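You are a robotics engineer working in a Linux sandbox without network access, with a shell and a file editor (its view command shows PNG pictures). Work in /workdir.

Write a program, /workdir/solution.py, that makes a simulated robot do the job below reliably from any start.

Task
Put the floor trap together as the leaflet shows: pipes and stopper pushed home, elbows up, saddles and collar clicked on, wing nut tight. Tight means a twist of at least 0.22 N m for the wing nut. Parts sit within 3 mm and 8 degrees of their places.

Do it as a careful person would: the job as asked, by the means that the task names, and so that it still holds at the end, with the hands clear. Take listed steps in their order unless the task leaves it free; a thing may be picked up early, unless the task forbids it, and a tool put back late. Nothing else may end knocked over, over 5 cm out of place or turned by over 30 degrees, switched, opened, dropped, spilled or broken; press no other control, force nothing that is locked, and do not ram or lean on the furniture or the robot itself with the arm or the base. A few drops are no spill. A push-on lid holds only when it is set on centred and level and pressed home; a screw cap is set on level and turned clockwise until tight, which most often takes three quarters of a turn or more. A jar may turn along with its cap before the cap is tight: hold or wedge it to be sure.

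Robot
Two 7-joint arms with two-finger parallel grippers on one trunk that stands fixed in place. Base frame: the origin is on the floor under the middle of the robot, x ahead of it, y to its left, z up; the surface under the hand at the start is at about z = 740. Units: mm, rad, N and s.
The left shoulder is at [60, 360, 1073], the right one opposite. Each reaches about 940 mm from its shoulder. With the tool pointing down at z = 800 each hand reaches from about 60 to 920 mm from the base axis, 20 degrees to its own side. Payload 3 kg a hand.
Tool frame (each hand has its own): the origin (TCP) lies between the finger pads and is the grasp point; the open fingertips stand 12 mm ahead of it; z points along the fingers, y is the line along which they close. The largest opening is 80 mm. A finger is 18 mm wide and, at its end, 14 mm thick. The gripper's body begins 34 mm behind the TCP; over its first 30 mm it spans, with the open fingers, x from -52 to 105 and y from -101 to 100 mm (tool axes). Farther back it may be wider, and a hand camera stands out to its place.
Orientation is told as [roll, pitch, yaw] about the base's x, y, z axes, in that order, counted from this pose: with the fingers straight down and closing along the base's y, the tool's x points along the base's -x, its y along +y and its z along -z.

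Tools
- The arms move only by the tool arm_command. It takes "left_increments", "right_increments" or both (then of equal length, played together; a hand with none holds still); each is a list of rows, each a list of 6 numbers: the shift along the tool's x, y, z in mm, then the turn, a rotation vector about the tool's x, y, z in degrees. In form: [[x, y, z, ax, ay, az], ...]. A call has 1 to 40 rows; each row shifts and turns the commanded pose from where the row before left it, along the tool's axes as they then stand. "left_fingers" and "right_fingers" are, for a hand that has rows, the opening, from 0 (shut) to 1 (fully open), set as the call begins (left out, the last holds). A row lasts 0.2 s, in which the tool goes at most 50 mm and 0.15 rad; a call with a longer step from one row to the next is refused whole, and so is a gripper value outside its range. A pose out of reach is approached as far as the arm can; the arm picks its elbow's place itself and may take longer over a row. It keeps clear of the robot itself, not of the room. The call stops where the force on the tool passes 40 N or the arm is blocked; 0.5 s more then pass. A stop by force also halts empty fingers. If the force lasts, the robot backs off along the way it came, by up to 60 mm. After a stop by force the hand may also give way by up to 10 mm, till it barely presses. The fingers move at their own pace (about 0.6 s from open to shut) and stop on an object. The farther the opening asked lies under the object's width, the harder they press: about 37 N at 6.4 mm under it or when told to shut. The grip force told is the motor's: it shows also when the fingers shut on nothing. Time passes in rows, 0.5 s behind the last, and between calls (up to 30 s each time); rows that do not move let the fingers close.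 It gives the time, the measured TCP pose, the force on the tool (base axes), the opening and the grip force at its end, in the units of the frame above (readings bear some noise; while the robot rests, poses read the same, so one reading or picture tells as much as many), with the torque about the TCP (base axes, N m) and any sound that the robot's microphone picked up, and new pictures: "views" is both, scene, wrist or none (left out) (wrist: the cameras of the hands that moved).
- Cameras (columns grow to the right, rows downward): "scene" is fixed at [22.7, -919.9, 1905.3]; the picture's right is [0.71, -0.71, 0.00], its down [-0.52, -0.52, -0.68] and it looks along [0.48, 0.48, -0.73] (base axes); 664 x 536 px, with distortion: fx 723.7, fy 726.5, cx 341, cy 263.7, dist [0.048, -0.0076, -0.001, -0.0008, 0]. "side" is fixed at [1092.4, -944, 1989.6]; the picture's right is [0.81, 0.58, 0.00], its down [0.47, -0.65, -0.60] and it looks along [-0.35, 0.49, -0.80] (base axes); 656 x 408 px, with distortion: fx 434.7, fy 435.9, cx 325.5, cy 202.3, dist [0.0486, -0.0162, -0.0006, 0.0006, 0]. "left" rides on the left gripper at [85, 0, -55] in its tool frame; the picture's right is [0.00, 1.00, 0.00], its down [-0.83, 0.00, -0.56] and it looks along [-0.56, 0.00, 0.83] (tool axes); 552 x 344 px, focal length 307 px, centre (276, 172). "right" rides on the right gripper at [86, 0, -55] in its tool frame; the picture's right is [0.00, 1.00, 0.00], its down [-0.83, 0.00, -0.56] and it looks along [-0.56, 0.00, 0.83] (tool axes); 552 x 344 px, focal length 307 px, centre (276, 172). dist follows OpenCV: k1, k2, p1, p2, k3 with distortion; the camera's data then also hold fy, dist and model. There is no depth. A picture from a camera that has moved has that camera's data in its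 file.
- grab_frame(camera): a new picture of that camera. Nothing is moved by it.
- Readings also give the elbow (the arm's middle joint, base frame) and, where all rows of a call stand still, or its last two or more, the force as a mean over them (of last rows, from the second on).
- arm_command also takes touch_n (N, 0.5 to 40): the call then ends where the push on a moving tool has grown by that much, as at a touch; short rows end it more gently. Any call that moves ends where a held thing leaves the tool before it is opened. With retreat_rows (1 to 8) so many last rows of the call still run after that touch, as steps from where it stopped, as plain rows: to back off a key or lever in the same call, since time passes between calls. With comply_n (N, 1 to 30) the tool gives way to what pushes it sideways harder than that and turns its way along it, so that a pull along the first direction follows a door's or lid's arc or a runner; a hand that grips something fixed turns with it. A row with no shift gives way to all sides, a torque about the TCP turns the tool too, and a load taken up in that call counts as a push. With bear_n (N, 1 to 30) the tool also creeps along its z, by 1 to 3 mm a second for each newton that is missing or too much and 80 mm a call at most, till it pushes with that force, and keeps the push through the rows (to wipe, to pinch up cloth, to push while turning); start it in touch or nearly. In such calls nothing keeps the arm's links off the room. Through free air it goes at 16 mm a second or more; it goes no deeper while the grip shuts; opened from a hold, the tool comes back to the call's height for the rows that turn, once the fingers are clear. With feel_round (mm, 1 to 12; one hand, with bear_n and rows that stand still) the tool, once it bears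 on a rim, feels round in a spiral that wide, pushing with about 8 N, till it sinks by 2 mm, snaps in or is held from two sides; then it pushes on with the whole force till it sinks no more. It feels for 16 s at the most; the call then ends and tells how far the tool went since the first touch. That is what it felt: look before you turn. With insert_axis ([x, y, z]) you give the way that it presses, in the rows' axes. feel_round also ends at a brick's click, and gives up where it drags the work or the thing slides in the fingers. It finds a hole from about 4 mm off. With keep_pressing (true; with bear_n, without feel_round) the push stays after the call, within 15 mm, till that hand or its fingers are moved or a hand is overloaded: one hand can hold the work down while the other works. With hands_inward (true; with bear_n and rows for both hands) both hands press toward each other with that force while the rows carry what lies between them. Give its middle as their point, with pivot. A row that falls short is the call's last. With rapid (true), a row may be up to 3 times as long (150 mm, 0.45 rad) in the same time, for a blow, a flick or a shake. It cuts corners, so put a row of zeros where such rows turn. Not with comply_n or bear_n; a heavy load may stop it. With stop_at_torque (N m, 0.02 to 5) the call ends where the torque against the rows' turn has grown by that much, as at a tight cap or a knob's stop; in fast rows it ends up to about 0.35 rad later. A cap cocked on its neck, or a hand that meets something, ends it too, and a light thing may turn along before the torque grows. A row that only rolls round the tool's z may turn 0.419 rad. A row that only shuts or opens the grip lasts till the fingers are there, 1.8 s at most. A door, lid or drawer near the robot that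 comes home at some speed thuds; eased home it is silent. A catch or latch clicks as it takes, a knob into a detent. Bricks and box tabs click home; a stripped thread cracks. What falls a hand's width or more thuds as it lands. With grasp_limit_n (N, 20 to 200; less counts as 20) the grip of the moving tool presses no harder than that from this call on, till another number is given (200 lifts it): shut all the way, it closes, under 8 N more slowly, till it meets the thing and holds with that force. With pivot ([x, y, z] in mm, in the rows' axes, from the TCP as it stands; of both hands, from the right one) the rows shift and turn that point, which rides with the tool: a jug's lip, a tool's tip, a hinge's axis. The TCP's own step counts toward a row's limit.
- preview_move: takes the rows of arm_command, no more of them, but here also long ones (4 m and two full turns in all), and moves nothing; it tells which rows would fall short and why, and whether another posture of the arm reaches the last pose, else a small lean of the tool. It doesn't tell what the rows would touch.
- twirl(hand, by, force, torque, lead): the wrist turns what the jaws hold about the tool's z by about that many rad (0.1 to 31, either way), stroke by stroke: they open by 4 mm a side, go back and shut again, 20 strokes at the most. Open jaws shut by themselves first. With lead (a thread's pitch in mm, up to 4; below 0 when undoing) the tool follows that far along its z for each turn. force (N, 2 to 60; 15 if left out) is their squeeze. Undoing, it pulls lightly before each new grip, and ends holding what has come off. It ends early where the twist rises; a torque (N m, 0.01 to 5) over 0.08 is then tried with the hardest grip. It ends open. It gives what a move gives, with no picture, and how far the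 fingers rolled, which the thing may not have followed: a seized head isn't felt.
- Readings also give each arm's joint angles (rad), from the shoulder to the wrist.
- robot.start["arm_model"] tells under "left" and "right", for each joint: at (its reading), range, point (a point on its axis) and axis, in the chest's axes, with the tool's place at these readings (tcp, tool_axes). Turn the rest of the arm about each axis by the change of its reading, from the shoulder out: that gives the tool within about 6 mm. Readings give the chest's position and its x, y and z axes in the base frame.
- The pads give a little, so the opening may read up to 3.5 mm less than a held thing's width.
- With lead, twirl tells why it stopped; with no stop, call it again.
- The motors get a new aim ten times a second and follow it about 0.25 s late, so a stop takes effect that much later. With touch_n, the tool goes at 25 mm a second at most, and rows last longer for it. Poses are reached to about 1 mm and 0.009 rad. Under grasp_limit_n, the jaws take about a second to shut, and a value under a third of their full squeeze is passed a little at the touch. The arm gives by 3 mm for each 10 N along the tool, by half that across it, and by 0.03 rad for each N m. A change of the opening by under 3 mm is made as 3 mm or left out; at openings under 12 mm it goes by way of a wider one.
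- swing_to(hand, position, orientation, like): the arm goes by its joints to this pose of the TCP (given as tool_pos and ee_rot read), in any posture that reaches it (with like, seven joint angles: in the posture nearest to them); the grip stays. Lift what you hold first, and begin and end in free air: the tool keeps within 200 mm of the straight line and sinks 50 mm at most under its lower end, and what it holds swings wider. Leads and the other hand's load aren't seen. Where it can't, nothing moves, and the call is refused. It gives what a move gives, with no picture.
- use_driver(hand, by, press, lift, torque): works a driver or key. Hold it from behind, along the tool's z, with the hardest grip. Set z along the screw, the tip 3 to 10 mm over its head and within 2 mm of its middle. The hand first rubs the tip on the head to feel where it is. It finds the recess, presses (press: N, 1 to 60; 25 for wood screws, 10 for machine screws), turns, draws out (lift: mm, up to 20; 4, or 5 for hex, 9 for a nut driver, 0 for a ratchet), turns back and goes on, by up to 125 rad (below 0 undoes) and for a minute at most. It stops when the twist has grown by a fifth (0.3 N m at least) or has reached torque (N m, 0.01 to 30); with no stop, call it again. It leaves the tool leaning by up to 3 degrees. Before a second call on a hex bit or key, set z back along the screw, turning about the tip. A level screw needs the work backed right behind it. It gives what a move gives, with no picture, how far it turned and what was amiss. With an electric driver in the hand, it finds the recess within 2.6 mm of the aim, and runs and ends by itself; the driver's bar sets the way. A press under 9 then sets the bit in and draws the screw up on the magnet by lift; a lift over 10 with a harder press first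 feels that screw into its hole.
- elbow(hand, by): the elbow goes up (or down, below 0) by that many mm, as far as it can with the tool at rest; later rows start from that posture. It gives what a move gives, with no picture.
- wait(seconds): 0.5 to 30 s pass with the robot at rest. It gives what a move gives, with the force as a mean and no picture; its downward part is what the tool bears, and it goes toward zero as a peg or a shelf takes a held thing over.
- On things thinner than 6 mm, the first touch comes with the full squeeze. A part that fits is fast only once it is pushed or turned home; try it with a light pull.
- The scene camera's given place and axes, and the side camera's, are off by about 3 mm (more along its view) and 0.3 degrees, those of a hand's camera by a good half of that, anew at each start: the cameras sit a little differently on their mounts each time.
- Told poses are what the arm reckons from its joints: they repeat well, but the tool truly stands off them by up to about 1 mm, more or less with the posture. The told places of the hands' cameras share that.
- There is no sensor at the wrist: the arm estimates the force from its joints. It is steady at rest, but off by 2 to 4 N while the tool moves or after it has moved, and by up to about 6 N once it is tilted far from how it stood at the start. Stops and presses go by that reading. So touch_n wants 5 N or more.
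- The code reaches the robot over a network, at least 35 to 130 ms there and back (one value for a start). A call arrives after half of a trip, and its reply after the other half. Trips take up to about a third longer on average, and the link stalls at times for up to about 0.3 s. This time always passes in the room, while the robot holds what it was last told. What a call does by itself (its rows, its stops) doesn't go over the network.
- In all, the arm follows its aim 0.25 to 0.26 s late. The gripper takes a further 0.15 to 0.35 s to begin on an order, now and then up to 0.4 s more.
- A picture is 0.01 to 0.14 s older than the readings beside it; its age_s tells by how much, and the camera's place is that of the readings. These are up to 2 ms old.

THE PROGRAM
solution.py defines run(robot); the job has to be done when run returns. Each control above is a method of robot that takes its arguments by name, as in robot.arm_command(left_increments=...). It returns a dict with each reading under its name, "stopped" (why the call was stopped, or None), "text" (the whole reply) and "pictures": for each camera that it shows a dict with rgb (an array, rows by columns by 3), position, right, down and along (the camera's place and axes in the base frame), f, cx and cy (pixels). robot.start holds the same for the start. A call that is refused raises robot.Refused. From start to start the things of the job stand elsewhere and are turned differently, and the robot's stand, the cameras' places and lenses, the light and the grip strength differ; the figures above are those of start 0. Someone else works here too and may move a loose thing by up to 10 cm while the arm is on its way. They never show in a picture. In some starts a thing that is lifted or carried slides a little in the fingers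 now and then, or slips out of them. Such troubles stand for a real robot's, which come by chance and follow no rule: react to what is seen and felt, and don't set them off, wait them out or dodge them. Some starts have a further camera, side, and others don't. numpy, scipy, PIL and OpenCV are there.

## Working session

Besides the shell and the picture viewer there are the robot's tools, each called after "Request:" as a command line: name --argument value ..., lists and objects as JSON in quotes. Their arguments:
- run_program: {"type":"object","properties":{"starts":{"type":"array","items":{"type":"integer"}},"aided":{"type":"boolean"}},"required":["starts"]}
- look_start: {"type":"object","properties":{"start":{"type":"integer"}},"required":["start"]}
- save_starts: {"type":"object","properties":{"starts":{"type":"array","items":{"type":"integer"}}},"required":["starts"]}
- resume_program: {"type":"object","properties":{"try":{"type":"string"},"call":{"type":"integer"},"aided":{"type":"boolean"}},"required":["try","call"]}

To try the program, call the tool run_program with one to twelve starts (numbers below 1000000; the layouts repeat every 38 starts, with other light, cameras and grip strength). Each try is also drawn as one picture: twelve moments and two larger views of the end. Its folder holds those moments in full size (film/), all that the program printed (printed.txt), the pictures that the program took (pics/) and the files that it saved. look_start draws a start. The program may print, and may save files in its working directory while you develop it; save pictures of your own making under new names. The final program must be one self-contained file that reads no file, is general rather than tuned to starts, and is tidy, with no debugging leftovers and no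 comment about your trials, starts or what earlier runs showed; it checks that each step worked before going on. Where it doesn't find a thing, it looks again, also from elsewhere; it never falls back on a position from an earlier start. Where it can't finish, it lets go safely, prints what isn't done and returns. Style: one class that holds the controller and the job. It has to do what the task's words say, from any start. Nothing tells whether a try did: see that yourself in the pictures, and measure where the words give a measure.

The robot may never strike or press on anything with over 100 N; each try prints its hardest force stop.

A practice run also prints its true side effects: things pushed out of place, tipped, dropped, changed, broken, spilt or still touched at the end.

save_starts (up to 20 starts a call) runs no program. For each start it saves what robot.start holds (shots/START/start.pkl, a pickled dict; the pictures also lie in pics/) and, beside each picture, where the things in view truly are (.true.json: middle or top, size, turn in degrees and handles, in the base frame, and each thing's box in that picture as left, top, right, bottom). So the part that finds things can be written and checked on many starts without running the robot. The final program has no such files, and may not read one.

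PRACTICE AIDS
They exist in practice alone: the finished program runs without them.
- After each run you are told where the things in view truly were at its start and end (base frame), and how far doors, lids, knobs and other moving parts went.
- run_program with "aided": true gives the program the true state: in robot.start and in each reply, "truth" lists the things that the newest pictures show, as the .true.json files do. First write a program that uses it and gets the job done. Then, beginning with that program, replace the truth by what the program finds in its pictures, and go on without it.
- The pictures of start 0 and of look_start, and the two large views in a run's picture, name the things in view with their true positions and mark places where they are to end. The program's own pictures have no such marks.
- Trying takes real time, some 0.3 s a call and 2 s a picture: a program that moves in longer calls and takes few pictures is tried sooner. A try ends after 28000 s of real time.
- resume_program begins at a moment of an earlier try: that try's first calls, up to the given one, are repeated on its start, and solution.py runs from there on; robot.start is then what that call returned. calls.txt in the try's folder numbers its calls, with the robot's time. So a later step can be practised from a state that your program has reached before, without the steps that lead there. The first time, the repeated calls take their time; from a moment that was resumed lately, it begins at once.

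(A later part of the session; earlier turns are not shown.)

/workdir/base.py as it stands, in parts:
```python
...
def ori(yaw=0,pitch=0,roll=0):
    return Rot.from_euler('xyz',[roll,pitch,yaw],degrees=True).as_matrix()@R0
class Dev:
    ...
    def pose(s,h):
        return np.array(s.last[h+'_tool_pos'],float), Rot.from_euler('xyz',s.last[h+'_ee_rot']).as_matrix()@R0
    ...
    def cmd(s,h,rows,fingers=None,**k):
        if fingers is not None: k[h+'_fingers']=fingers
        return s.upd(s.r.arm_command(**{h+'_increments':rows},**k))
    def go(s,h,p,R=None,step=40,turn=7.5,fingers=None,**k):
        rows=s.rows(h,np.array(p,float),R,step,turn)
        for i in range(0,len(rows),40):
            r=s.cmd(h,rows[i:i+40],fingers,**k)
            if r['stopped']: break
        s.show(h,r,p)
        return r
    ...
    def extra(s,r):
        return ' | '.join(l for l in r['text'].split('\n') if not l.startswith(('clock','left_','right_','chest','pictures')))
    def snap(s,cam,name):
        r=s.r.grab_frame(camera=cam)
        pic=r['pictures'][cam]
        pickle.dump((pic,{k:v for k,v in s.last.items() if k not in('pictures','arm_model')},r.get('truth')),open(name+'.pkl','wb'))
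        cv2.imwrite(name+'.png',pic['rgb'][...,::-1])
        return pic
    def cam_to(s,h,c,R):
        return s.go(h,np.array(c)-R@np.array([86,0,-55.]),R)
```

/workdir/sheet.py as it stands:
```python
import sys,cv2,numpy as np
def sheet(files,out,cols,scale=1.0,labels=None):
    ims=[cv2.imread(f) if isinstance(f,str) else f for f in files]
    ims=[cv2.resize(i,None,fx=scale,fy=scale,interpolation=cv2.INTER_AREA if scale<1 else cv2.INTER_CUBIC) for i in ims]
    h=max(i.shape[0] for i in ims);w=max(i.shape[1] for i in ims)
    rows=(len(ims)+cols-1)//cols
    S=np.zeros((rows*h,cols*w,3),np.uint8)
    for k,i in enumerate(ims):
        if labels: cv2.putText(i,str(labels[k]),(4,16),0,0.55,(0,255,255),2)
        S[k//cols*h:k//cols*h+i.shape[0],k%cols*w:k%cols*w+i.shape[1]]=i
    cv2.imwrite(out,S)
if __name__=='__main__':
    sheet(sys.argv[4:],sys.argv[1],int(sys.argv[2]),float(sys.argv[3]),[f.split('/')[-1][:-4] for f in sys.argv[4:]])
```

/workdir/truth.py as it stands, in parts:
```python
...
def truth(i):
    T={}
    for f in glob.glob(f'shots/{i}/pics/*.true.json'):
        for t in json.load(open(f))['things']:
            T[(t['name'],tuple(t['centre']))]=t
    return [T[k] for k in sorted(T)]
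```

Request:
run_program --starts '[0]'

```text
start 0: the program ran to its end; ended at 9 s after 7 calls; force stops 0; side effects: none; picture: runs/004_start0/film.png
truly, at the start (base frame, mm): test bung middle [559.0, 162.0, 756.0], turned 79.0 degrees; test bung middle [852.0, 9.0, 756.0], turned -167.0 degrees; test bung middle [668.0, 167.0, 756.0], turned -107.0 degrees; siphon baffle middle [782.0, -355.0, 787.0], turned -90.0 degrees; sealing lid middle [676.0, -575.0, 752.0], turned 77.0 degrees; inlet branch middle [571.0, 292.0, 777.0], turned 179.0 degrees; pipe saddle middle [548.0, -542.0, 748.0], turned -84.0 degrees; inlet branch middle [653.0, 303.0, 777.0], turned 173.0 degrees; pipe saddle middle [807.0, -554.0, 748.0], turned 20.0 degrees; inlet branch middle [730.0, 283.0, 777.0], turned -178.0 degrees; pipe saddle middle [860.0, -169.0, 748.0], turned 36.0 degrees; blanking stopper middle [832.0, 193.0, 763.0], turned 178.0 degrees; outlet pipe middle [818.0, 295.0, 772.0], turned -180.0 degrees; riser collar middle [939.0, -485.0, 759.0], turned 171.0 degrees; wing nut middle [564.0, -389.0, 750.0], turned 14.0 degrees
truly, at the end (base frame, mm): test bung middle [559.0, 162.0, 756.0], turned 79.0 degrees; test bung middle [852.0, 9.0, 756.0], turned -167.0 degrees; test bung middle [668.0, 167.0, 756.0], turned -107.0 degrees; siphon baffle middle [782.0, -355.0, 787.0], turned -90.0 degrees; sealing lid middle [676.0, -575.0, 752.0], turned 77.0 degrees; inlet branch middle [571.0, 292.0, 777.0], turned 179.0 degrees; pipe saddle middle [548.0, -542.0, 748.0], turned -84.0 degrees; inlet branch middle [653.0, 303.0, 777.0], turned 173.0 degrees; pipe saddle middle [807.0, -554.0, 748.0], turned 20.0 degrees; inlet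 branch middle [730.0, 283.0, 777.0], turned -178.0 degrees; pipe saddle middle [860.0, -169.0, 748.0], turned 36.0 degrees; blanking stopper middle [832.0, 193.0, 763.0], turned 178.0 degrees; outlet pipe middle [818.0, 295.0, 772.0], turned -180.0 degrees; riser collar middle [939.0, -485.0, 759.0], turned 171.0 degrees; wing nut middle [564.0, -389.0, 750.0], turned 14.0 degrees; leaflet middle [1028.0, -122.0, 873.0], turned -91.0 degrees
['Refused', 'start']
l t1.8 [ 499.4  400.6 1169.7] [-0.11 -0.11  0.  ] F [-0.6 -1.6  0. ] T [ 0.37 -0.09 -0.22] w 80.0 0.0 err 0.9  left joints allow a turn about the tool's z of: [4.538, -2.269]
r t4.7 [ 719.2  -60.4 1098.5] [ -0.11 -20.11  -0.11] F [-1.2 -1.1 -2.5] T [-0.01 -0.26 -0.15] w 80.0 0.1 err 1.0  right joints allow a turn about the tool's z of: [1.571, -4.538]
clock: 4.7
left_tool_pos: [499.7, 400.1, 1170.0]
left_ee_rot: [0.0, 0.0, 0.0]
left_wrist_force: [-0.8, -1.2, -2.2]
left_wrist_torque: [0.39, -0.13, -0.03]
left_gripper_width: 80.0
left_gripper_force: 0.1
left_joint angles: [-0.007, -0.375, -0.072, 2.208, -0.028, 1.307, -0.066]
left_elbow: [21.0, 365.8, 1396.9]
right_tool_pos: [719.2, -60.4, 1098.5]
right_ee_rot: [-0.002, -0.351, -0.002]
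right_wrist_force: [-1.2, -1.1, -2.5]
right_wrist_torque: [-0.01, -0.26, -0.15]
right_gripper_width: 80.0
right_gripper_force: 0.1
right_joint angles: [0.272, 0.375, 0.213, 1.593, -0.302, 0.885, 0.618]
right_elbow: [239.2, -292.0, 1336.8]
right joints allow a turn about the tool's z of: [1.571, -4.538]
chest position: [0.0, -0.1, 1072.9]
chest axes: [[1.0, 0.0, 0.0], [0.0, 1.0, 0.0], [0.0, 0.0, 1.0]]
r t6.7 [ 801.   -59.4 1086. ] [  0.   -24.92   0.29] F [ 0.6  0.2 -1.6] T [-0.14 -0.08 -0.03] w 80.0 0.1 err 0.8  right joints allow a turn about the tool's z of: [1.571, -4.363]
r t8.6 [ 720.4  -59.8 1029.1] [ 0.17 17.3   0.23] F [-0.1 -0.2 -1.5] T [-0.04  0.02  0.13] w 80.0 0.0 err 37.6  right hand out of reach, approached as far as the arm can: row 6 (row 6: the arm is stretched; short by 3.0 mm and 0.035 rad) | right joints allow a turn about the tool's z of: [1.571, -4.189]
```

```bash
cd /workdir; ls runs/004_start0 runs/004_start0/*/; cat runs/004_start0/calls.txt | cut -c1-200; python3 -c "
from sheet import *
d='runs/004_start0/'
sheet([cv2.imread(d+f'a{i}.png')[::-1,::-1].copy() for i in range(3)],'tmp/a.png',2,1.8)"
```

```text
runs/004_start0:
a0.pkl
a0.png
a1.pkl
a1.png
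a2.pkl
a2.png
calls.txt
film
film.png
pics
printed.txt
solution.py

runs/004_start0/film/:
00_0s.png
01_0s.png
02_0s.png
03_7s.png
04_7s.png
05_7s.png
06_7s.png
07_7s.png
08_7s.png
09_9s.png
10_9s.png
11_9s.png

runs/004_start0/pics/:
000_left.json
000_left.png
000_right.json
000_right.png
000_scene.json
000_scene.png
000_side.json
000_side.png
003_right.json
003_right.png
006_right.json
006_right.png
008_right.json
008_right.png
1 1.8 s arm_command
2 4.7 s arm_command
3 4.8 s grab_frame
4 6.7 s arm_command
5 6.7 s grab_frame
6 8.6 s arm_command
7 8.7 s grab_frame
```

View /workdir/tmp/a.png

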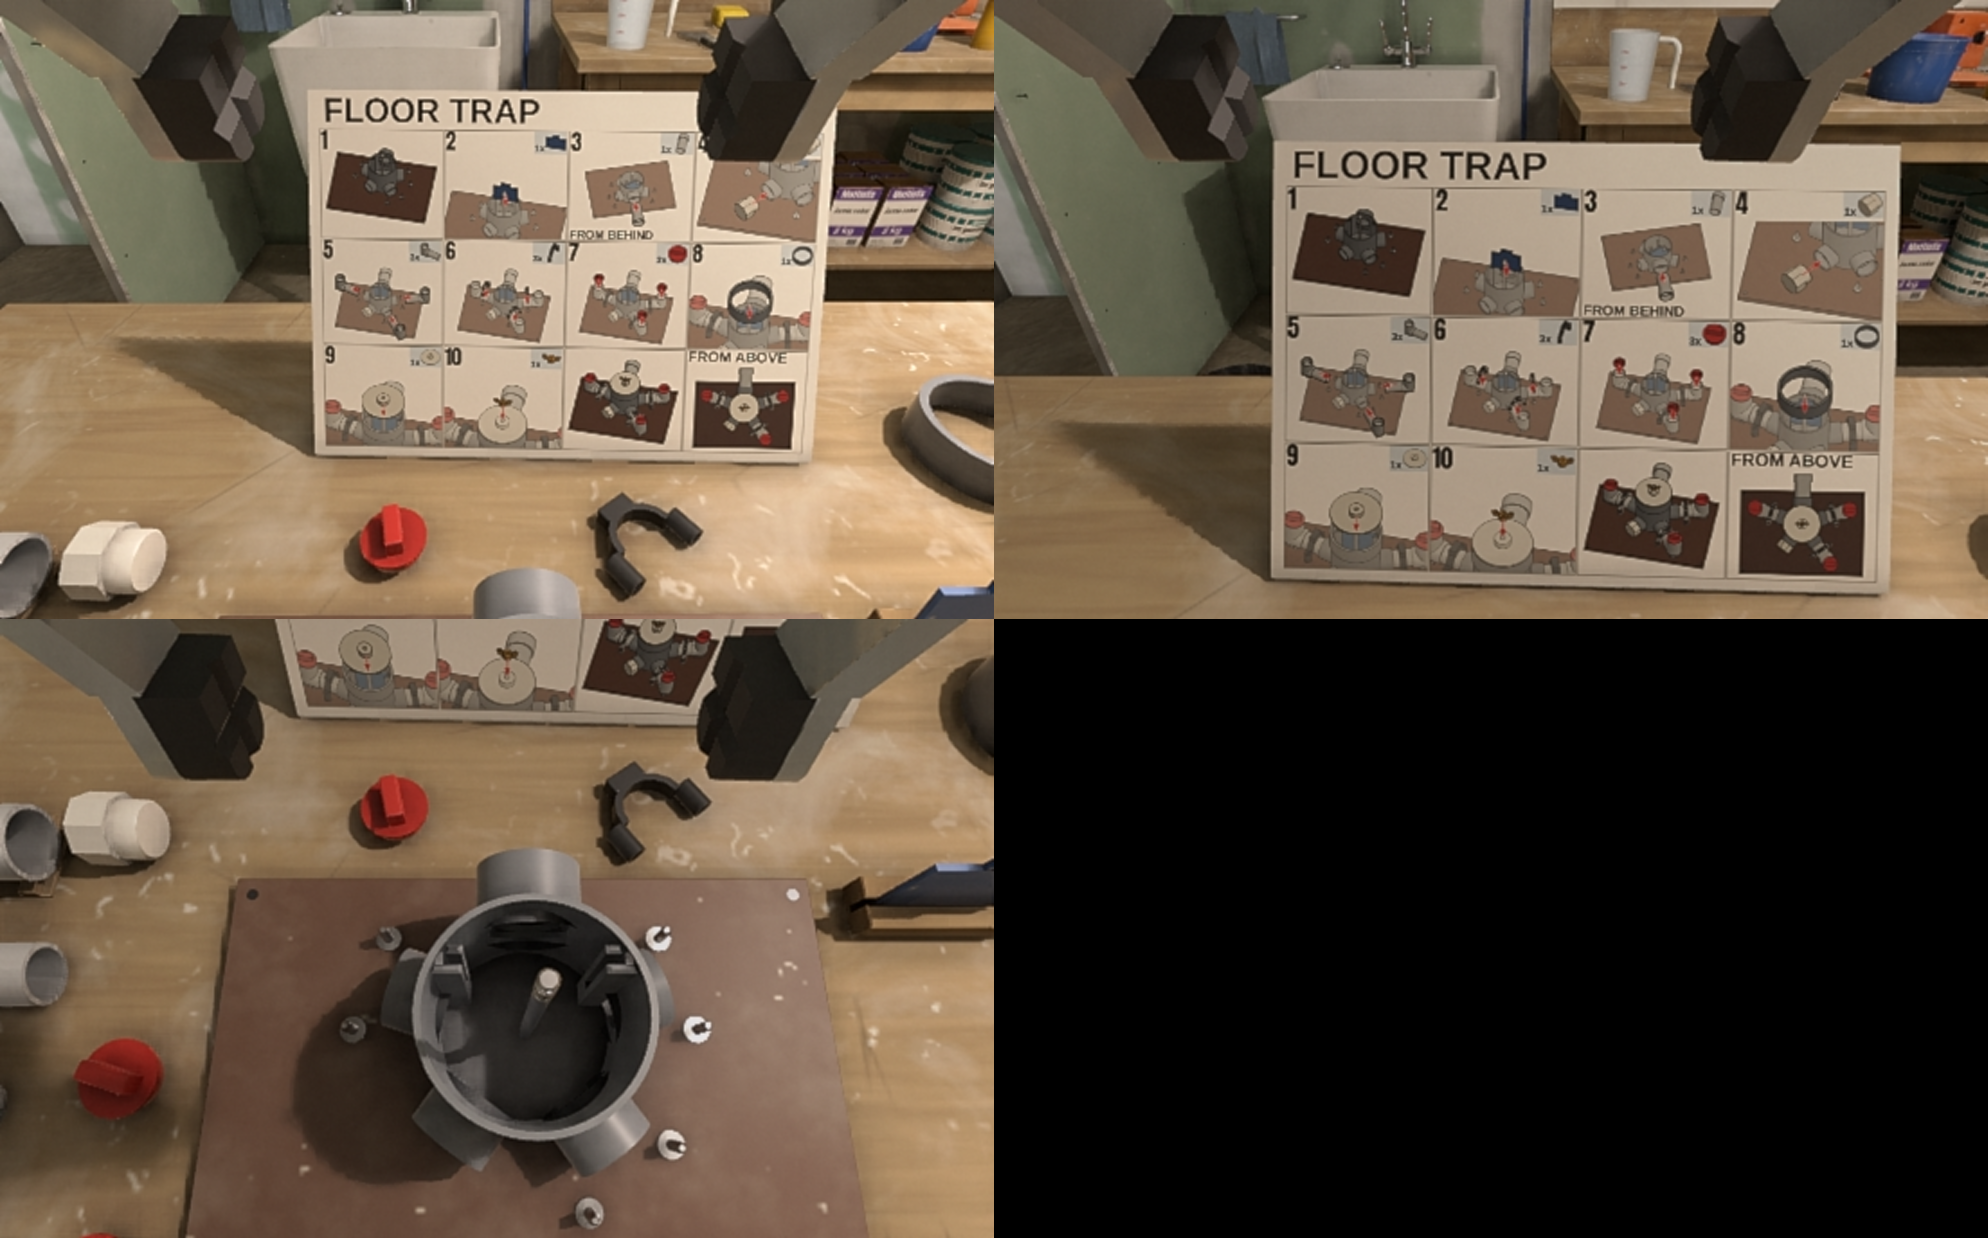

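```bash
cd /workdir; cat base.py > solution.py; cat >> solution.py <<'E'
def run(robot):
    d=Dev(robot)
    d.go('left',[500,400,1170],ori())
    d.cam_to('right',[700,-120,1100],ori(0,-30))
    k=0
    for y,z,x in [(-30,1010,905),(-210,1010,905),(-210,935,870),(-30,935,870)]:
        d.cam_to('right',[x,y,z],ori(0,-32))
        d.snap('right','a%d'%k);k+=1
    d.cam_to('right',[700,-120,1100],ori(0,-30))
E
```

```text
(no output)
```

Request:
run_program --starts '[0]'

```text
start 0: the program ran to its end; ended at 13 s after 11 calls; force stops 0; side effects: none; picture: runs/005_start0/film.png
truly, at the start (base frame, mm): test bung middle [559.0, 162.0, 756.0], turned 79.0 degrees; test bung middle [852.0, 9.0, 756.0], turned -167.0 degrees; test bung middle [668.0, 167.0, 756.0], turned -107.0 degrees; siphon baffle middle [782.0, -355.0, 787.0], turned -90.0 degrees; sealing lid middle [676.0, -575.0, 752.0], turned 77.0 degrees; inlet branch middle [571.0, 292.0, 777.0], turned 179.0 degrees; pipe saddle middle [548.0, -542.0, 748.0], turned -84.0 degrees; inlet branch middle [653.0, 303.0, 777.0], turned 173.0 degrees; pipe saddle middle [807.0, -554.0, 748.0], turned 20.0 degrees; inlet branch middle [730.0, 283.0, 777.0], turned -178.0 degrees; pipe saddle middle [860.0, -169.0, 748.0], turned 36.0 degrees; blanking stopper middle [832.0, 193.0, 763.0], turned 178.0 degrees; outlet pipe middle [818.0, 295.0, 772.0], turned -180.0 degrees; riser collar middle [939.0, -485.0, 759.0], turned 171.0 degrees; wing nut middle [564.0, -389.0, 750.0], turned 14.0 degrees
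truly, at the end (base frame, mm): test bung middle [559.0, 162.0, 756.0], turned 79.0 degrees; test bung middle [852.0, 9.0, 756.0], turned -167.0 degrees; test bung middle [668.0, 167.0, 756.0], turned -107.0 degrees; siphon baffle middle [782.0, -355.0, 787.0], turned -90.0 degrees; sealing lid middle [676.0, -575.0, 752.0], turned 77.0 degrees; inlet branch middle [571.0, 292.0, 777.0], turned 179.0 degrees; pipe saddle middle [548.0, -542.0, 748.0], turned -84.0 degrees; inlet branch middle [653.0, 303.0, 777.0], turned 173.0 degrees; pipe saddle middle [807.0, -554.0, 748.0], turned 20.0 degrees; inlet branch middle [730.0, 283.0, 777.0], turned -178.0 degrees; pipe saddle middle [860.0, -169.0, 748.0], turned 36.0 degrees; blanking stopper middle [832.0, 193.0, 763.0], turned 178.0 degrees; outlet pipe middle [818.0, 295.0, 772.0], turned -180.0 degrees; riser collar middle [939.0, -485.0, 759.0], turned 171.0 degrees; wing nut middle [564.0, -389.0, 750.0], turned 14.0 degrees; leaflet middle [1028.0, -122.0, 873.0], turned -91.0 degrees
l t1.8 [ 499.4  400.6 1169.7] [-0.11 -0.11  0.  ] F [-0.6 -1.6  0. ] T [ 0.37 -0.09 -0.22] w 80.0 0.0 err 0.9  left joints allow a turn about the tool's z of: [4.538, -2.269]
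r t4.9 [ 801.5 -120.2 1095.8] [  0.11 -29.91  -0.23] F [-1.1 -1.4 -1.5] T [-0.1  -0.21 -0.11] w 80.0 0.1 err 0.7  right joints allow a turn about the tool's z of: [2.094, -4.363]
r t7.2 [ 900.3  -74.7 1053. ] [  0.   -31.11  -0.11] F [-0.3  0.5 -1. ] T [-0.33 -0.11 -0.13] w 80.0 0.0 err 123.9  right hand out of reach, approached as far as the arm can: row 4 (row 4: the arm is stretched; short by 21.0 mm and 0.0 rad) | right joints allow a turn about the tool's z of: [1.745, -4.014]
r t8.1 [ 902.2  -79.3 1051.2] [  0.   -31.    -0.11] F [-1.3  0.6 -0.6] T [-0.29 -0.14  0.02] w 80.0 0.0 err 172.8  right hand out of reach, approached as far as the arm can: row 1 (row 1: the arm is stretched; short by 32.0 mm and 0.0 rad) | right joints allow a turn about the tool's z of: [1.745, -4.014]
r t9.1 [ 924.2 -124.6 1011.9] [  0.23 -31.4    0.  ] F [-0.2  0.6 -1.4] T [-0.33 -0.15 -0.2 ] w 80.0 0.0 err 125.2  right hand out of reach, approached as far as the arm can: row 2 (row 2: the arm is stretched; short by 10.0 mm and 0.0 rad) | right joints allow a turn about the tool's z of: [1.745, -4.014]
r t10.0 [ 924.5 -124.8 1008.8] [  0.23 -31.4    0.  ] F [-0.9 -0.5 -1. ] T [-0.21 -0.15 -0.25] w 80.0 0.0 err 129.8  right hand out of reach, approached as far as the arm can: row 1 (row 1: the arm is stretched; short by 32.0 mm and 0.0 rad) | right joints allow a turn about the tool's z of: [1.745, -4.014]
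r t12.5 [ 802.4 -120.4 1094.8] [ -0.23 -30.08   0.17] F [ 0.6 -1.2  0.3] T [-0.15 -0.14  0.01] w 80.0 0.2 err 0.8  right joints allow a turn about the tool's z of: [2.094, -4.363]
```

```bash
cd /workdir; python3 -c "
from sheet import *
d='runs/005_start0/'
im=cv2.imread(d+f'a3.png')[::-1,::-1].copy()
cv2.imwrite('tmp/a.png',cv2.resize(im[40:,40:540],None,fx=3.6,fy=3.6,interpolation=cv2.INTER_CUBIC))"
```

```text
(no output)
```

View /workdir/tmp/a.png

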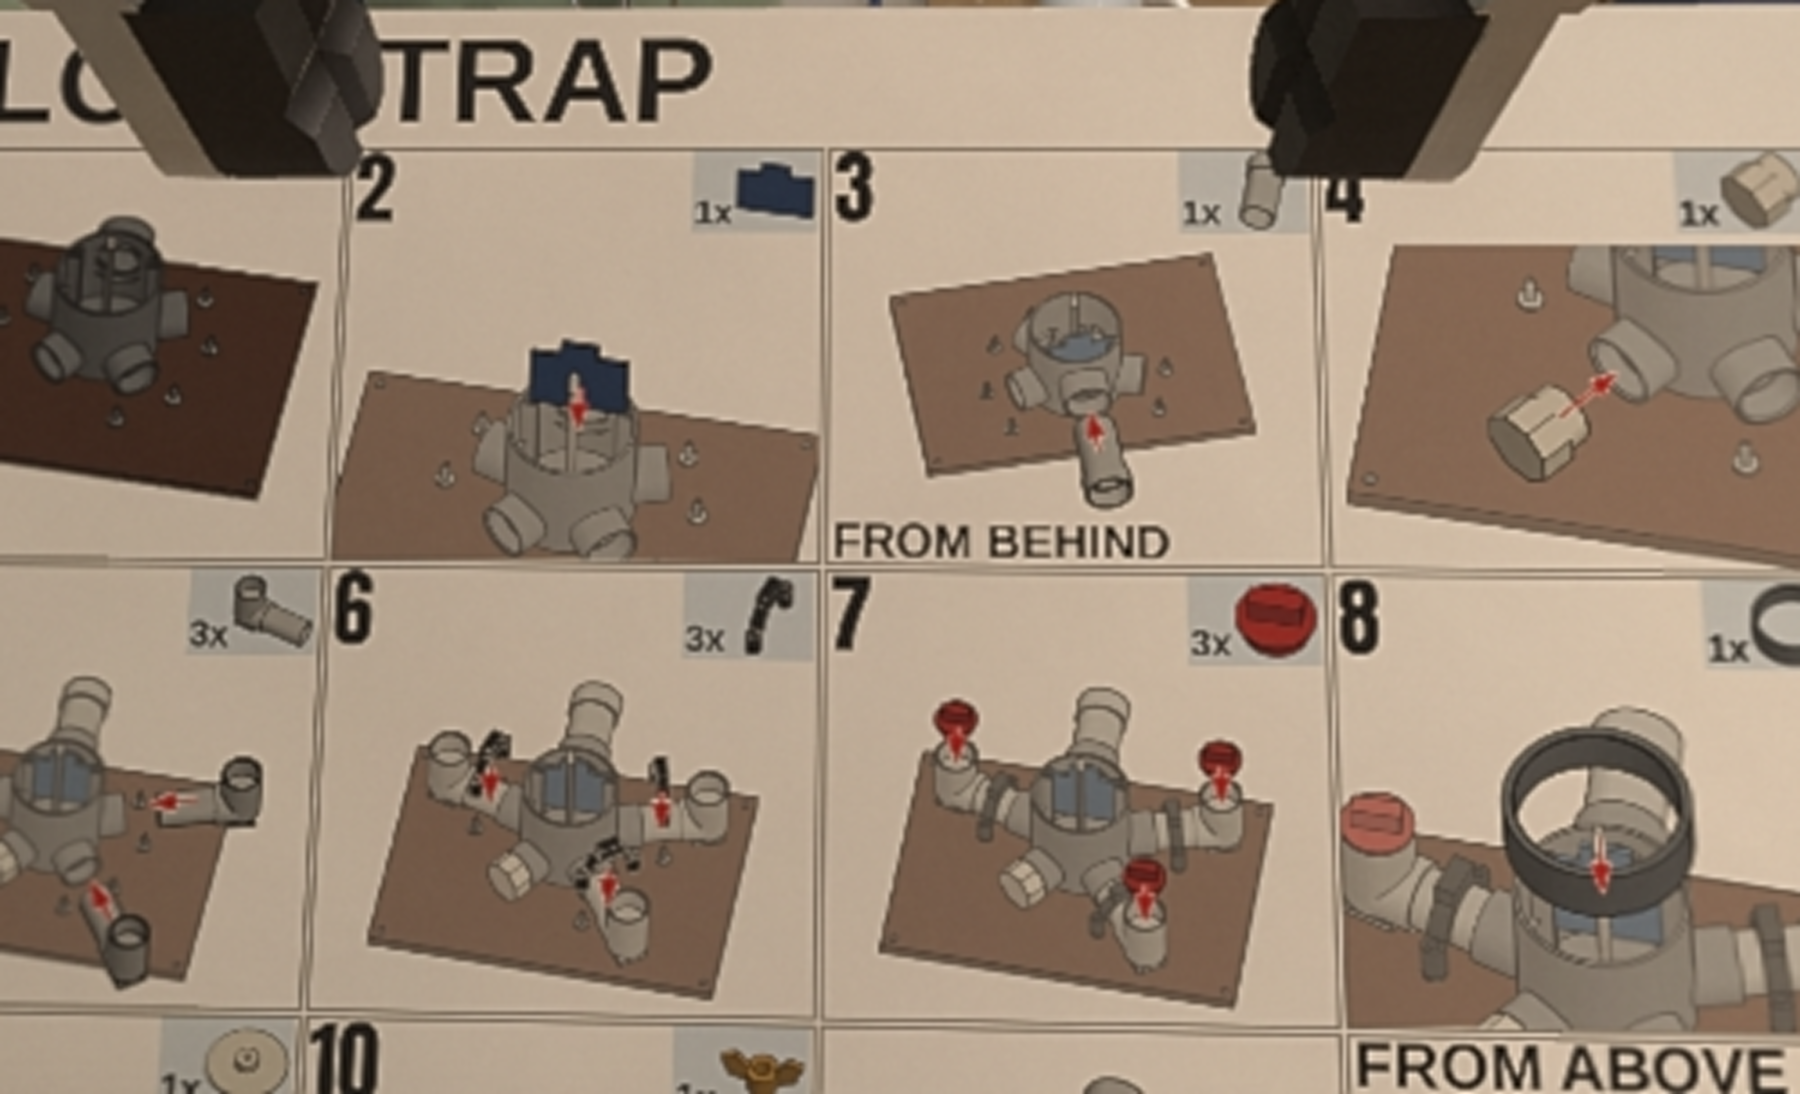

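```bash
cd /workdir; cat > geo.py <<'E'
import numpy as np,cv2,pickle
np.set_printoptions(precision=2,suppress=True,linewidth=200)
def axes(p): return np.array([p['right'],p['down'],p['along']],float)
def project(p,P):
    q=(np.asarray(P,float)-p['position'])@axes(p).T
    z=np.maximum(q[...,2],1e-3)
    x,y=q[...,0]/z,q[...,1]/z
    if 'dist' in p:
        k1,k2,p1,p2,k3=p['dist']; r=x*x+y*y; g=1+k1*r+k2*r*r+k3*r**3
        x,y=x*g+2*p1*x*y+p2*(r+2*x*x),y*g+p1*(r+2*y*y)+2*p2*x*y
    return np.stack([p['cx']+p['f']*x,p['cy']+p.get('fy',p['f'])*y],-1)
def ray(p,uv):
    uv=np.asarray(uv,float)
    d=np.stack([(uv[...,0]-p['cx'])/p['f'],(uv[...,1]-p['cy'])/p.get('fy',p['f']),np.ones(uv.shape[:-1])],-1)@axes(p)
    return d/np.linalg.norm(d,axis=-1,keepdims=True)
def onz(p,uv,z):
    d=ray(p,uv); return p['position']+d*((z-p['position'][2])/d[...,2:3])
def ortho(p,z,x0,x1,y0,y1,res):
    X,Y=np.meshgrid(np.arange(x1,x0,-res),np.arange(y1,y0,-res),indexing='ij')
    uv=project(p,np.stack([X,Y,np.full(X.shape,z)],-1)).astype(np.float32)
    return cv2.remap(np.ascontiguousarray(p['rgb'][...,::-1]),uv[...,0],uv[...,1],cv2.INTER_CUBIC)
def tri(obs):
    A=np.zeros((3,3));b=np.zeros(3)
    for p,uv in obs:
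        d=ray(p,uv);M=np.eye(3)-np.outer(d,d);A+=M;b+=M@p['position']
    return np.linalg.solve(A,b)
def start(i): return pickle.load(open(f'shots/{i}/start.pkl','rb'))
def load(f): return pickle.load(open(f,'rb'))[0]
E
python3 -c "
from geo import *;from sheet import *;from truth import *
ims=[]
for i in range(38):
    s=start(i); b=[t for t in truth(i) if t['name']=='siphon baffle'][0]['centre']
    x,y=b[0]-100,b[1]+255
    best=max(['left','right'],key=lambda c:-abs(s['pictures'][c]['position'][1]-y))
    ims.append(ortho(s['pictures'][best],755,x-170,x+130,y-200,y+200,1.7))
sheet(ims,'tmp/a.png',8,1,list(range(38)))"
```

```text
(no output)
```

View /workdir/tmp/a.png

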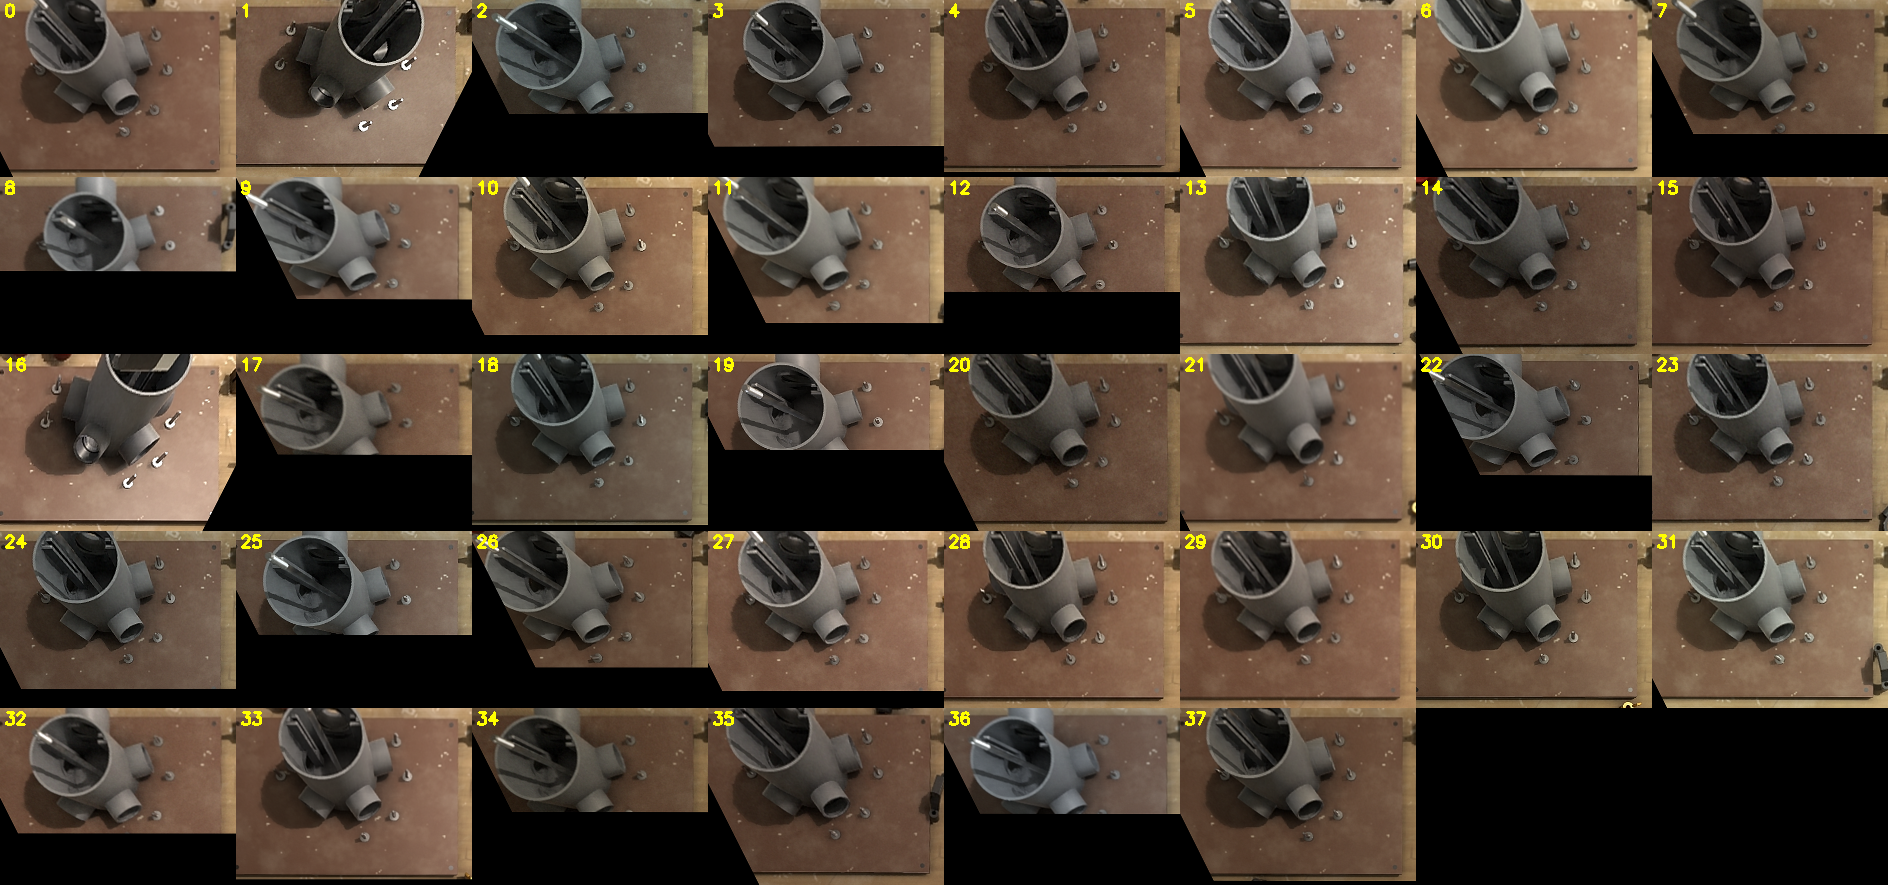

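```bash
cd /workdir; cat > kin.py <<'E'
import numpy as np
from scipy.spatial.transform import Rotation as Rot
class Arm:
    def __init__(s,start,h):
        m=start['arm_model'][h]
        c=np.array(start['chest position']);
        s.at=np.array(m['at']);s.rng=np.array(m['range']);s.pt=np.array(m['point'])+c;s.ax=np.array(m['axis']);s.ax/=np.linalg.norm(s.ax,axis=1)[:,None]
        s.tcp=np.array(m['tcp'])+c;s.R=Rot.from_matrix(np.array(m['tool_axes']).T).as_matrix()
    def fk(s,q):
        R=np.eye(3);t=np.zeros(3);P=[];A=[]
        Rs=Rot.from_rotvec(s.ax*(q-s.at)[:,None]).as_matrix()
        for i in range(7):
            P.append(R@s.pt[i]+t);A.append(R@s.ax[i])
            t=t+R@(s.pt[i]-Rs[i]@s.pt[i]);R=R@Rs[i]
        return R@s.tcp+t,R@s.R,np.array(P),np.array(A)
E
python3 -c "
from geo import *;from truth import *;from kin import *
s=start(0);a=Arm(s,'right')
print(np.linalg.norm(np.diff(np.vstack([a.pt,a.tcp]),axis=0),axis=1))
print(a.fk(np.array([0.272, 0.375, 0.213, 1.593, -0.302, 0.885, 0.618]))[:3])
im=np.full((700,1300,3),255,np.uint8)
col={'test bung':(0,0,255),'siphon baffle':(255,0,0),'sealing lid':(0,200,200),'inlet branch':(0,160,0),'pipe saddle':(0,0,0),'blanking stopper':(255,0,255),'outlet pipe':(255,200,0),'riser collar':(128,128,128),'wing nut':(0,128,255)}
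def px(x,y): return int(650-y),int(1050-x)
for i in range(38):
    T=truth(i);b=[t for t in T if t['name']=='siphon baffle'][0]['centre']
    cv2.drawMarker(im,px(b[0]-100,b[1]+255),(100,0,100))
    print(i,b[0]-100,b[1]+255,[t['tilt'] for t in T if t['name']=='pipe saddle'],end='; ')
    for t in T: cv2.circle(im,px(*t['centre'][:2]),5,col[t['name']],-1 if t['tilt'] or t['name']!='pipe saddle' else 1)
for y in (360,-360):
    for r in (799,860): cv2.circle(im,px(60,y),r,(0,0,0),1)
cv2.imwrite('tmp/a.png',im)
"
```

```text
[  0.   316.01  82.48 392.79   0.   138.56 100.  ]
(array([ 719.8 ,  -61.6 , 1098.26]), array([[-0.94,  0.  ,  0.34],
       [ 0.  ,  1.  , -0.  ],
       [-0.34, -0.  , -0.94]]), array([[  60.  , -360.1 , 1072.9 ],
       [  60.  , -360.1 , 1072.9 ],
       [ 171.5 , -329.03, 1366.94],
       [ 239.06, -292.08, 1337.38],
       [ 581.2 , -112.02, 1268.11],
       [ 581.2 , -112.02, 1268.11],
       [ 685.46,  -61.4 , 1192.18]]))
0 682.0 -100.0 [91, 91, 91]; 1 631.0 50.0 [91, 91, 91]; 2 631.0 -100.0 [91, 91, 91]; 3 631.0 -100.0 [91, 91, 91]; 4 631.0 -100.0 [0, 91, 91]; 5 681.0 0.0 [91, 91, 91]; 6 682.0 0.0 [91, 91, 91]; 7 681.0 -100.0 [91, 91, 91]; 8 631.0 -100.0 [0, 91, 0]; 9 631.0 0.0 [91, 91, 91]; 10 681.0 -50.0 [91, 91, 0]; 11 632.0 -100.0 [91, 91, 91]; 12 682.0 50.0 [91, 91, 91]; 13 631.0 -100.0 [91, 91, 0]; 14 631.0 -100.0 [91, 91, 91]; 15 631.0 -50.0 [91, 91, 91]; 16 681.0 50.0 [91, 91, 91]; 17 631.0 -50.0 [91, 91, 91]; 18 631.0 -100.0 [91, 91, 91]; 19 631.0 -50.0 [91, 91, 91]; 20 681.0 50.0 [91, 91, 91]; 21 681.0 0.0 [91, 91, 91]; 22 681.0 0.0 [91, 91, 91]; 23 631.0 -100.0 [91, 91, 91]; 24 631.0 -100.0 [91, 91, 91]; 25 632.0 0.0 [0, 91, 91]; 26 631.0 0.0 [91, 91, 91]; 27 631.0 0.0 [0, 91, 91]; 28 681.0 -150.0 [91, 91, 91]; 29 632.0 -100.0 [91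, 91, 91]; 30 682.0 -50.0 [91, 91, 91]; 31 631.0 -100.0 [0, 0, 91]; 32 631.0 -100.0 [92, 91, 91]; 33 631.0 -100.0 [91, 91, 91]; 34 631.0 -50.0 [91, 91, 91]; 35 631.0 50.0 [0, 91, 91]; 36 631.0 -50.0 [91, 91, 91]; 37 681.0 0.0 [0, 91, 91]; 
```

View /workdir/tmp/a.png

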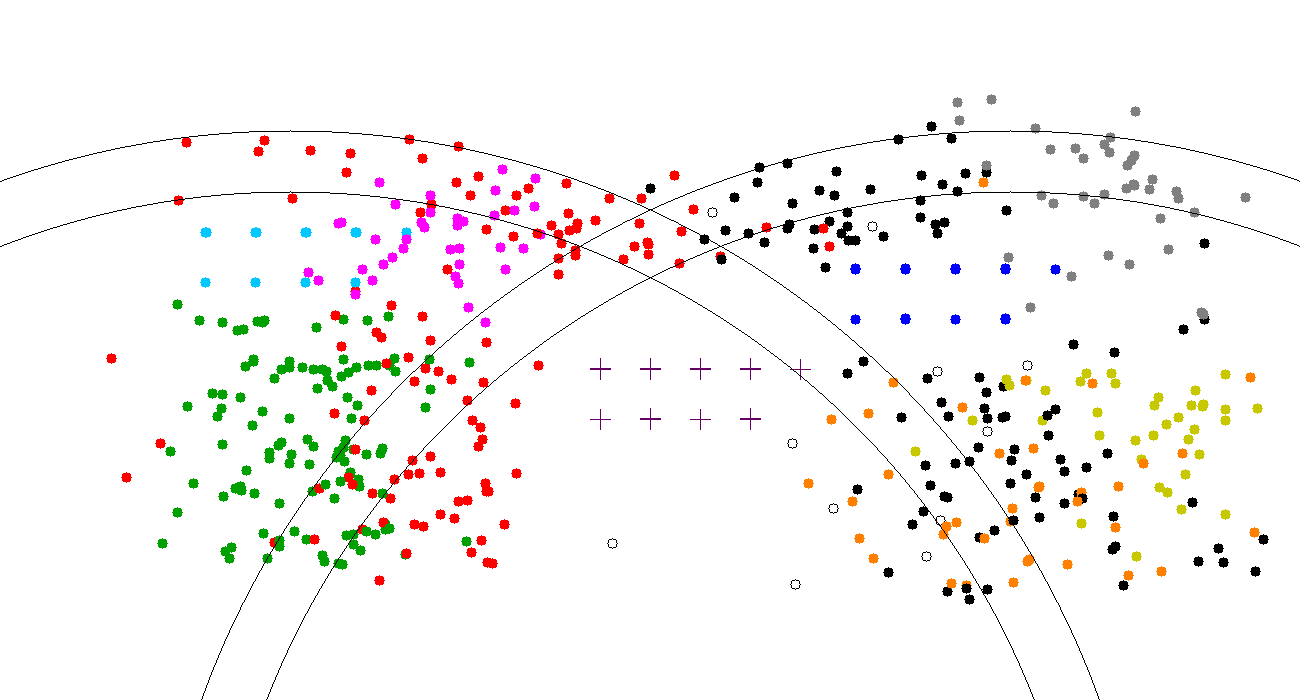

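```bash
cd /workdir; cat >> base.py <<'E'
    def look(s,h,t,D,yaw,pitch,name,roll=0):
        R=ori(yaw,pitch,roll); c=np.array(t,float)-R@np.array([-.562,0,.827])*D
        p=c-R@np.array([86,0,-55.])
        p0,Ra=s.pose(h)
        zs=max(p0[2],p[2],960)
        s.quiet(h,[p0[0],p0[1],zs],Ra)
        y0=np.degrees(np.arctan2(-Ra[1,0],-Ra[0,0]))
        r=s.quiet(h,[p[0],p[1],zs],R)
        r=s.quiet(h,p,R)
        e=np.linalg.norm(p-r[h+'_tool_pos'])
        if e>3: print(name,'err',e,s.extra(r)[:150])
        s.cmd(h,[[0]*6])
        s.snap(h,name)
    def quiet(s,h,p,R=None,**k):
        rows=s.rows(h,np.array(p,float),R)
        for i in range(0,len(rows),40):
            r=s.cmd(h,rows[i:i+40],**k)
            if r['stopped']: print('stop',r['stopped']);break
        return r
E
cat base.py > solution.py; cat >> solution.py <<'E'
def run(robot):
    d=Dev(robot)
    d.go('left',[450,450,1170],ori())
    T=[682,-100,800]
    for k,(D,yaw,pitch) in enumerate([(230,0,0),(210,0,-30),(210,-36,-30),(230,-70,0),(210,36,-30),(230,70,-10),(230,108,0),(230,150,10),(230,180,15),(230,100,30),(210,0,25)]):
        if k==10: d.go('right',[600,-150,1050],ori(90))
        d.look('right',T,D,yaw,pitch,'t%d'%k)
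    for n,t,V in [('saddle',[548,-542,748],[(150,0,0),(150,0,30),(170,-80,-25),(170,30,-30)]),('nut',[564,-389,750],[(140,-80,-20),(140,-70,30),(140,14,-25),(140,14,0)]),
                  ('lid',[676,-575,752],[(200,0,-35),(180,0,25)]),('baffle',[782,-355,790],[(200,0,-25),(190,60,0)]),('collar',[939,-485,760],[(220,0,-25),(200,0,-5)])]:
        for k,(D,yaw,pitch) in enumerate(V): d.look('right',t,D,yaw,pitch,n+'%d'%k)
    d.go('right',[450,-450,1100],ori())
    for n,t,V in [('branch',[571,292,777],[(200,0,-35),(200,0,25),(200,60,-20),(200,-70,-20)]),('bung',[559,162,756],[(150,0,-35),(140,0,25),(150,-90,-15)]),
                  ('stop',[832,193,763],[(170,0,-15),(170,-30,-5),(170,40,-10)]),('outlet',[818,295,772],[(190,0,0),(190,-50,-10),(190,60,-10)])]:
        for k,(D,yaw,pitch) in enumerate(V): d.look('left',t,D,yaw,pitch,n+'%d'%k)
E
```

```text
(no output)
```

Request:
run_program --starts '[0]'

```text
start 0: the program ran to its end; ended at 225 s after 193 calls; force stops 0; side effects: none; picture: runs/006_start0/film.png
truly, at the start (base frame, mm): test bung middle [559.0, 162.0, 756.0], turned 79.0 degrees; test bung middle [852.0, 9.0, 756.0], turned -167.0 degrees; test bung middle [668.0, 167.0, 756.0], turned -107.0 degrees; siphon baffle middle [782.0, -355.0, 787.0], turned -90.0 degrees; sealing lid middle [676.0, -575.0, 752.0], turned 77.0 degrees; inlet branch middle [571.0, 292.0, 777.0], turned 179.0 degrees; pipe saddle middle [548.0, -542.0, 748.0], turned -84.0 degrees; inlet branch middle [653.0, 303.0, 777.0], turned 173.0 degrees; pipe saddle middle [807.0, -554.0, 748.0], turned 20.0 degrees; inlet branch middle [730.0, 283.0, 777.0], turned -178.0 degrees; pipe saddle middle [860.0, -169.0, 748.0], turned 36.0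 degrees; blanking stopper middle [832.0, 193.0, 763.0], turned 178.0 degrees; outlet pipe middle [818.0, 295.0, 772.0], turned -180.0 degrees; riser collar middle [939.0, -485.0, 759.0], turned 171.0 degrees; wing nut middle [564.0, -389.0, 750.0], turned 14.0 degrees
truly, at the end (base frame, mm): test bung middle [559.0, 162.0, 756.0], turned 79.0 degrees; test bung middle [852.0, 9.0, 756.0], turned -167.0 degrees; test bung middle [668.0, 167.0, 756.0], turned -107.0 degrees; siphon baffle middle [782.0, -355.0, 787.0], turned -90.0 degrees; sealing lid middle [676.0, -575.0, 752.0], turned 77.0 degrees; inlet branch middle [571.0, 292.0, 777.0], turned 179.0 degrees; pipe saddle middle [548.0, -542.0, 748.0], turned -84.0 degrees; inlet branch middle [653.0, 303.0, 777.0], turned 173.0 degrees; pipe saddle middle [807.0, -554.0, 748.0], turned 20.0 degrees; inlet branch middle [730.0, 283.0, 777.0], turned -178.0 degrees; pipe saddle middle [860.0, -169.0, 748.0], turned 36.0 degrees; blanking stopper middle [832.0, 193.0, 763.0], turned 178.0 degrees; outlet pipe middle [818.0, 295.0, 772.0], turned -180.0 degrees; riser collar middle [939.0, -485.0, 759.0], turned 171.0 degrees; wing nut middle [564.0, -389.0, 750.0], turned 14.0 degrees; leaflet middle [1028.0, -122.0, 873.0], turned -91.0 degrees
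l t2.0 [ 449.9  450.1 1169.4] [-0.17 -0.11 -0.11] F [-1.6 -1.8 -1.6] T [ 0.34 -0.23 -0.11] w 80.0 0.1 err 0.6  left joints allow a turn about the tool's z of: [4.538, -2.443]
r t50.3 [ 601.  -150.4 1048.7] [ 0.    0.23 90.41] F [ 1.  -1.  -2.1] T [-0.08  0.05  0.  ] w 80.0 0.1 err 1.7  right joints allow a turn about the tool's z of: [3.142, -2.967]
collar1 err 82.2998858259276 right hand out of reach, approached as far as the arm can: row 1 (row 1: the arm is stretched; short by 21.0 mm and 0.017 rad) | right joints allow a 
r t146.8 [ 451.  -447.8 1100.8] [-0.29  0.11  0.  ] F [-0.1  0.1 -0.4] T [-0.19 -0.07  0.01] w 80.0 0.1 err 2.5  right joints allow a turn about the tool's z of: [3.316, -4.363]
```

```bash
cd /workdir; cat > crop.py <<'E'
from geo import *;from sheet import *
def crop(p,t,half,size,ticks=True,flip=True):
    u,v=project(p,t); D=(np.array(t)-p['position'])@p['along']; h=half*p['f']/D
    s=size/(2*h)
    sg=-1 if flip else 1
    M=np.array([[sg*s,0,size/2-sg*s*u],[0,sg*s,size/2-sg*s*v]])
    im=cv2.warpAffine(np.ascontiguousarray(p['rgb'][...,::-1]),M,(size,size),flags=cv2.INTER_CUBIC)
    return im,M
E
python3 -c "
from crop import *
d='runs/006_start0/'
sheet([(255*(crop(load(d+f't{i}.pkl'),[682,-100,810],115,620)[0]/255)**0.7).astype('uint8') for i in (0,1,3,7,8,10)],'tmp/a.png',3,1,[0,1,3,7,8,10])"
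```

```text
(no output)
```

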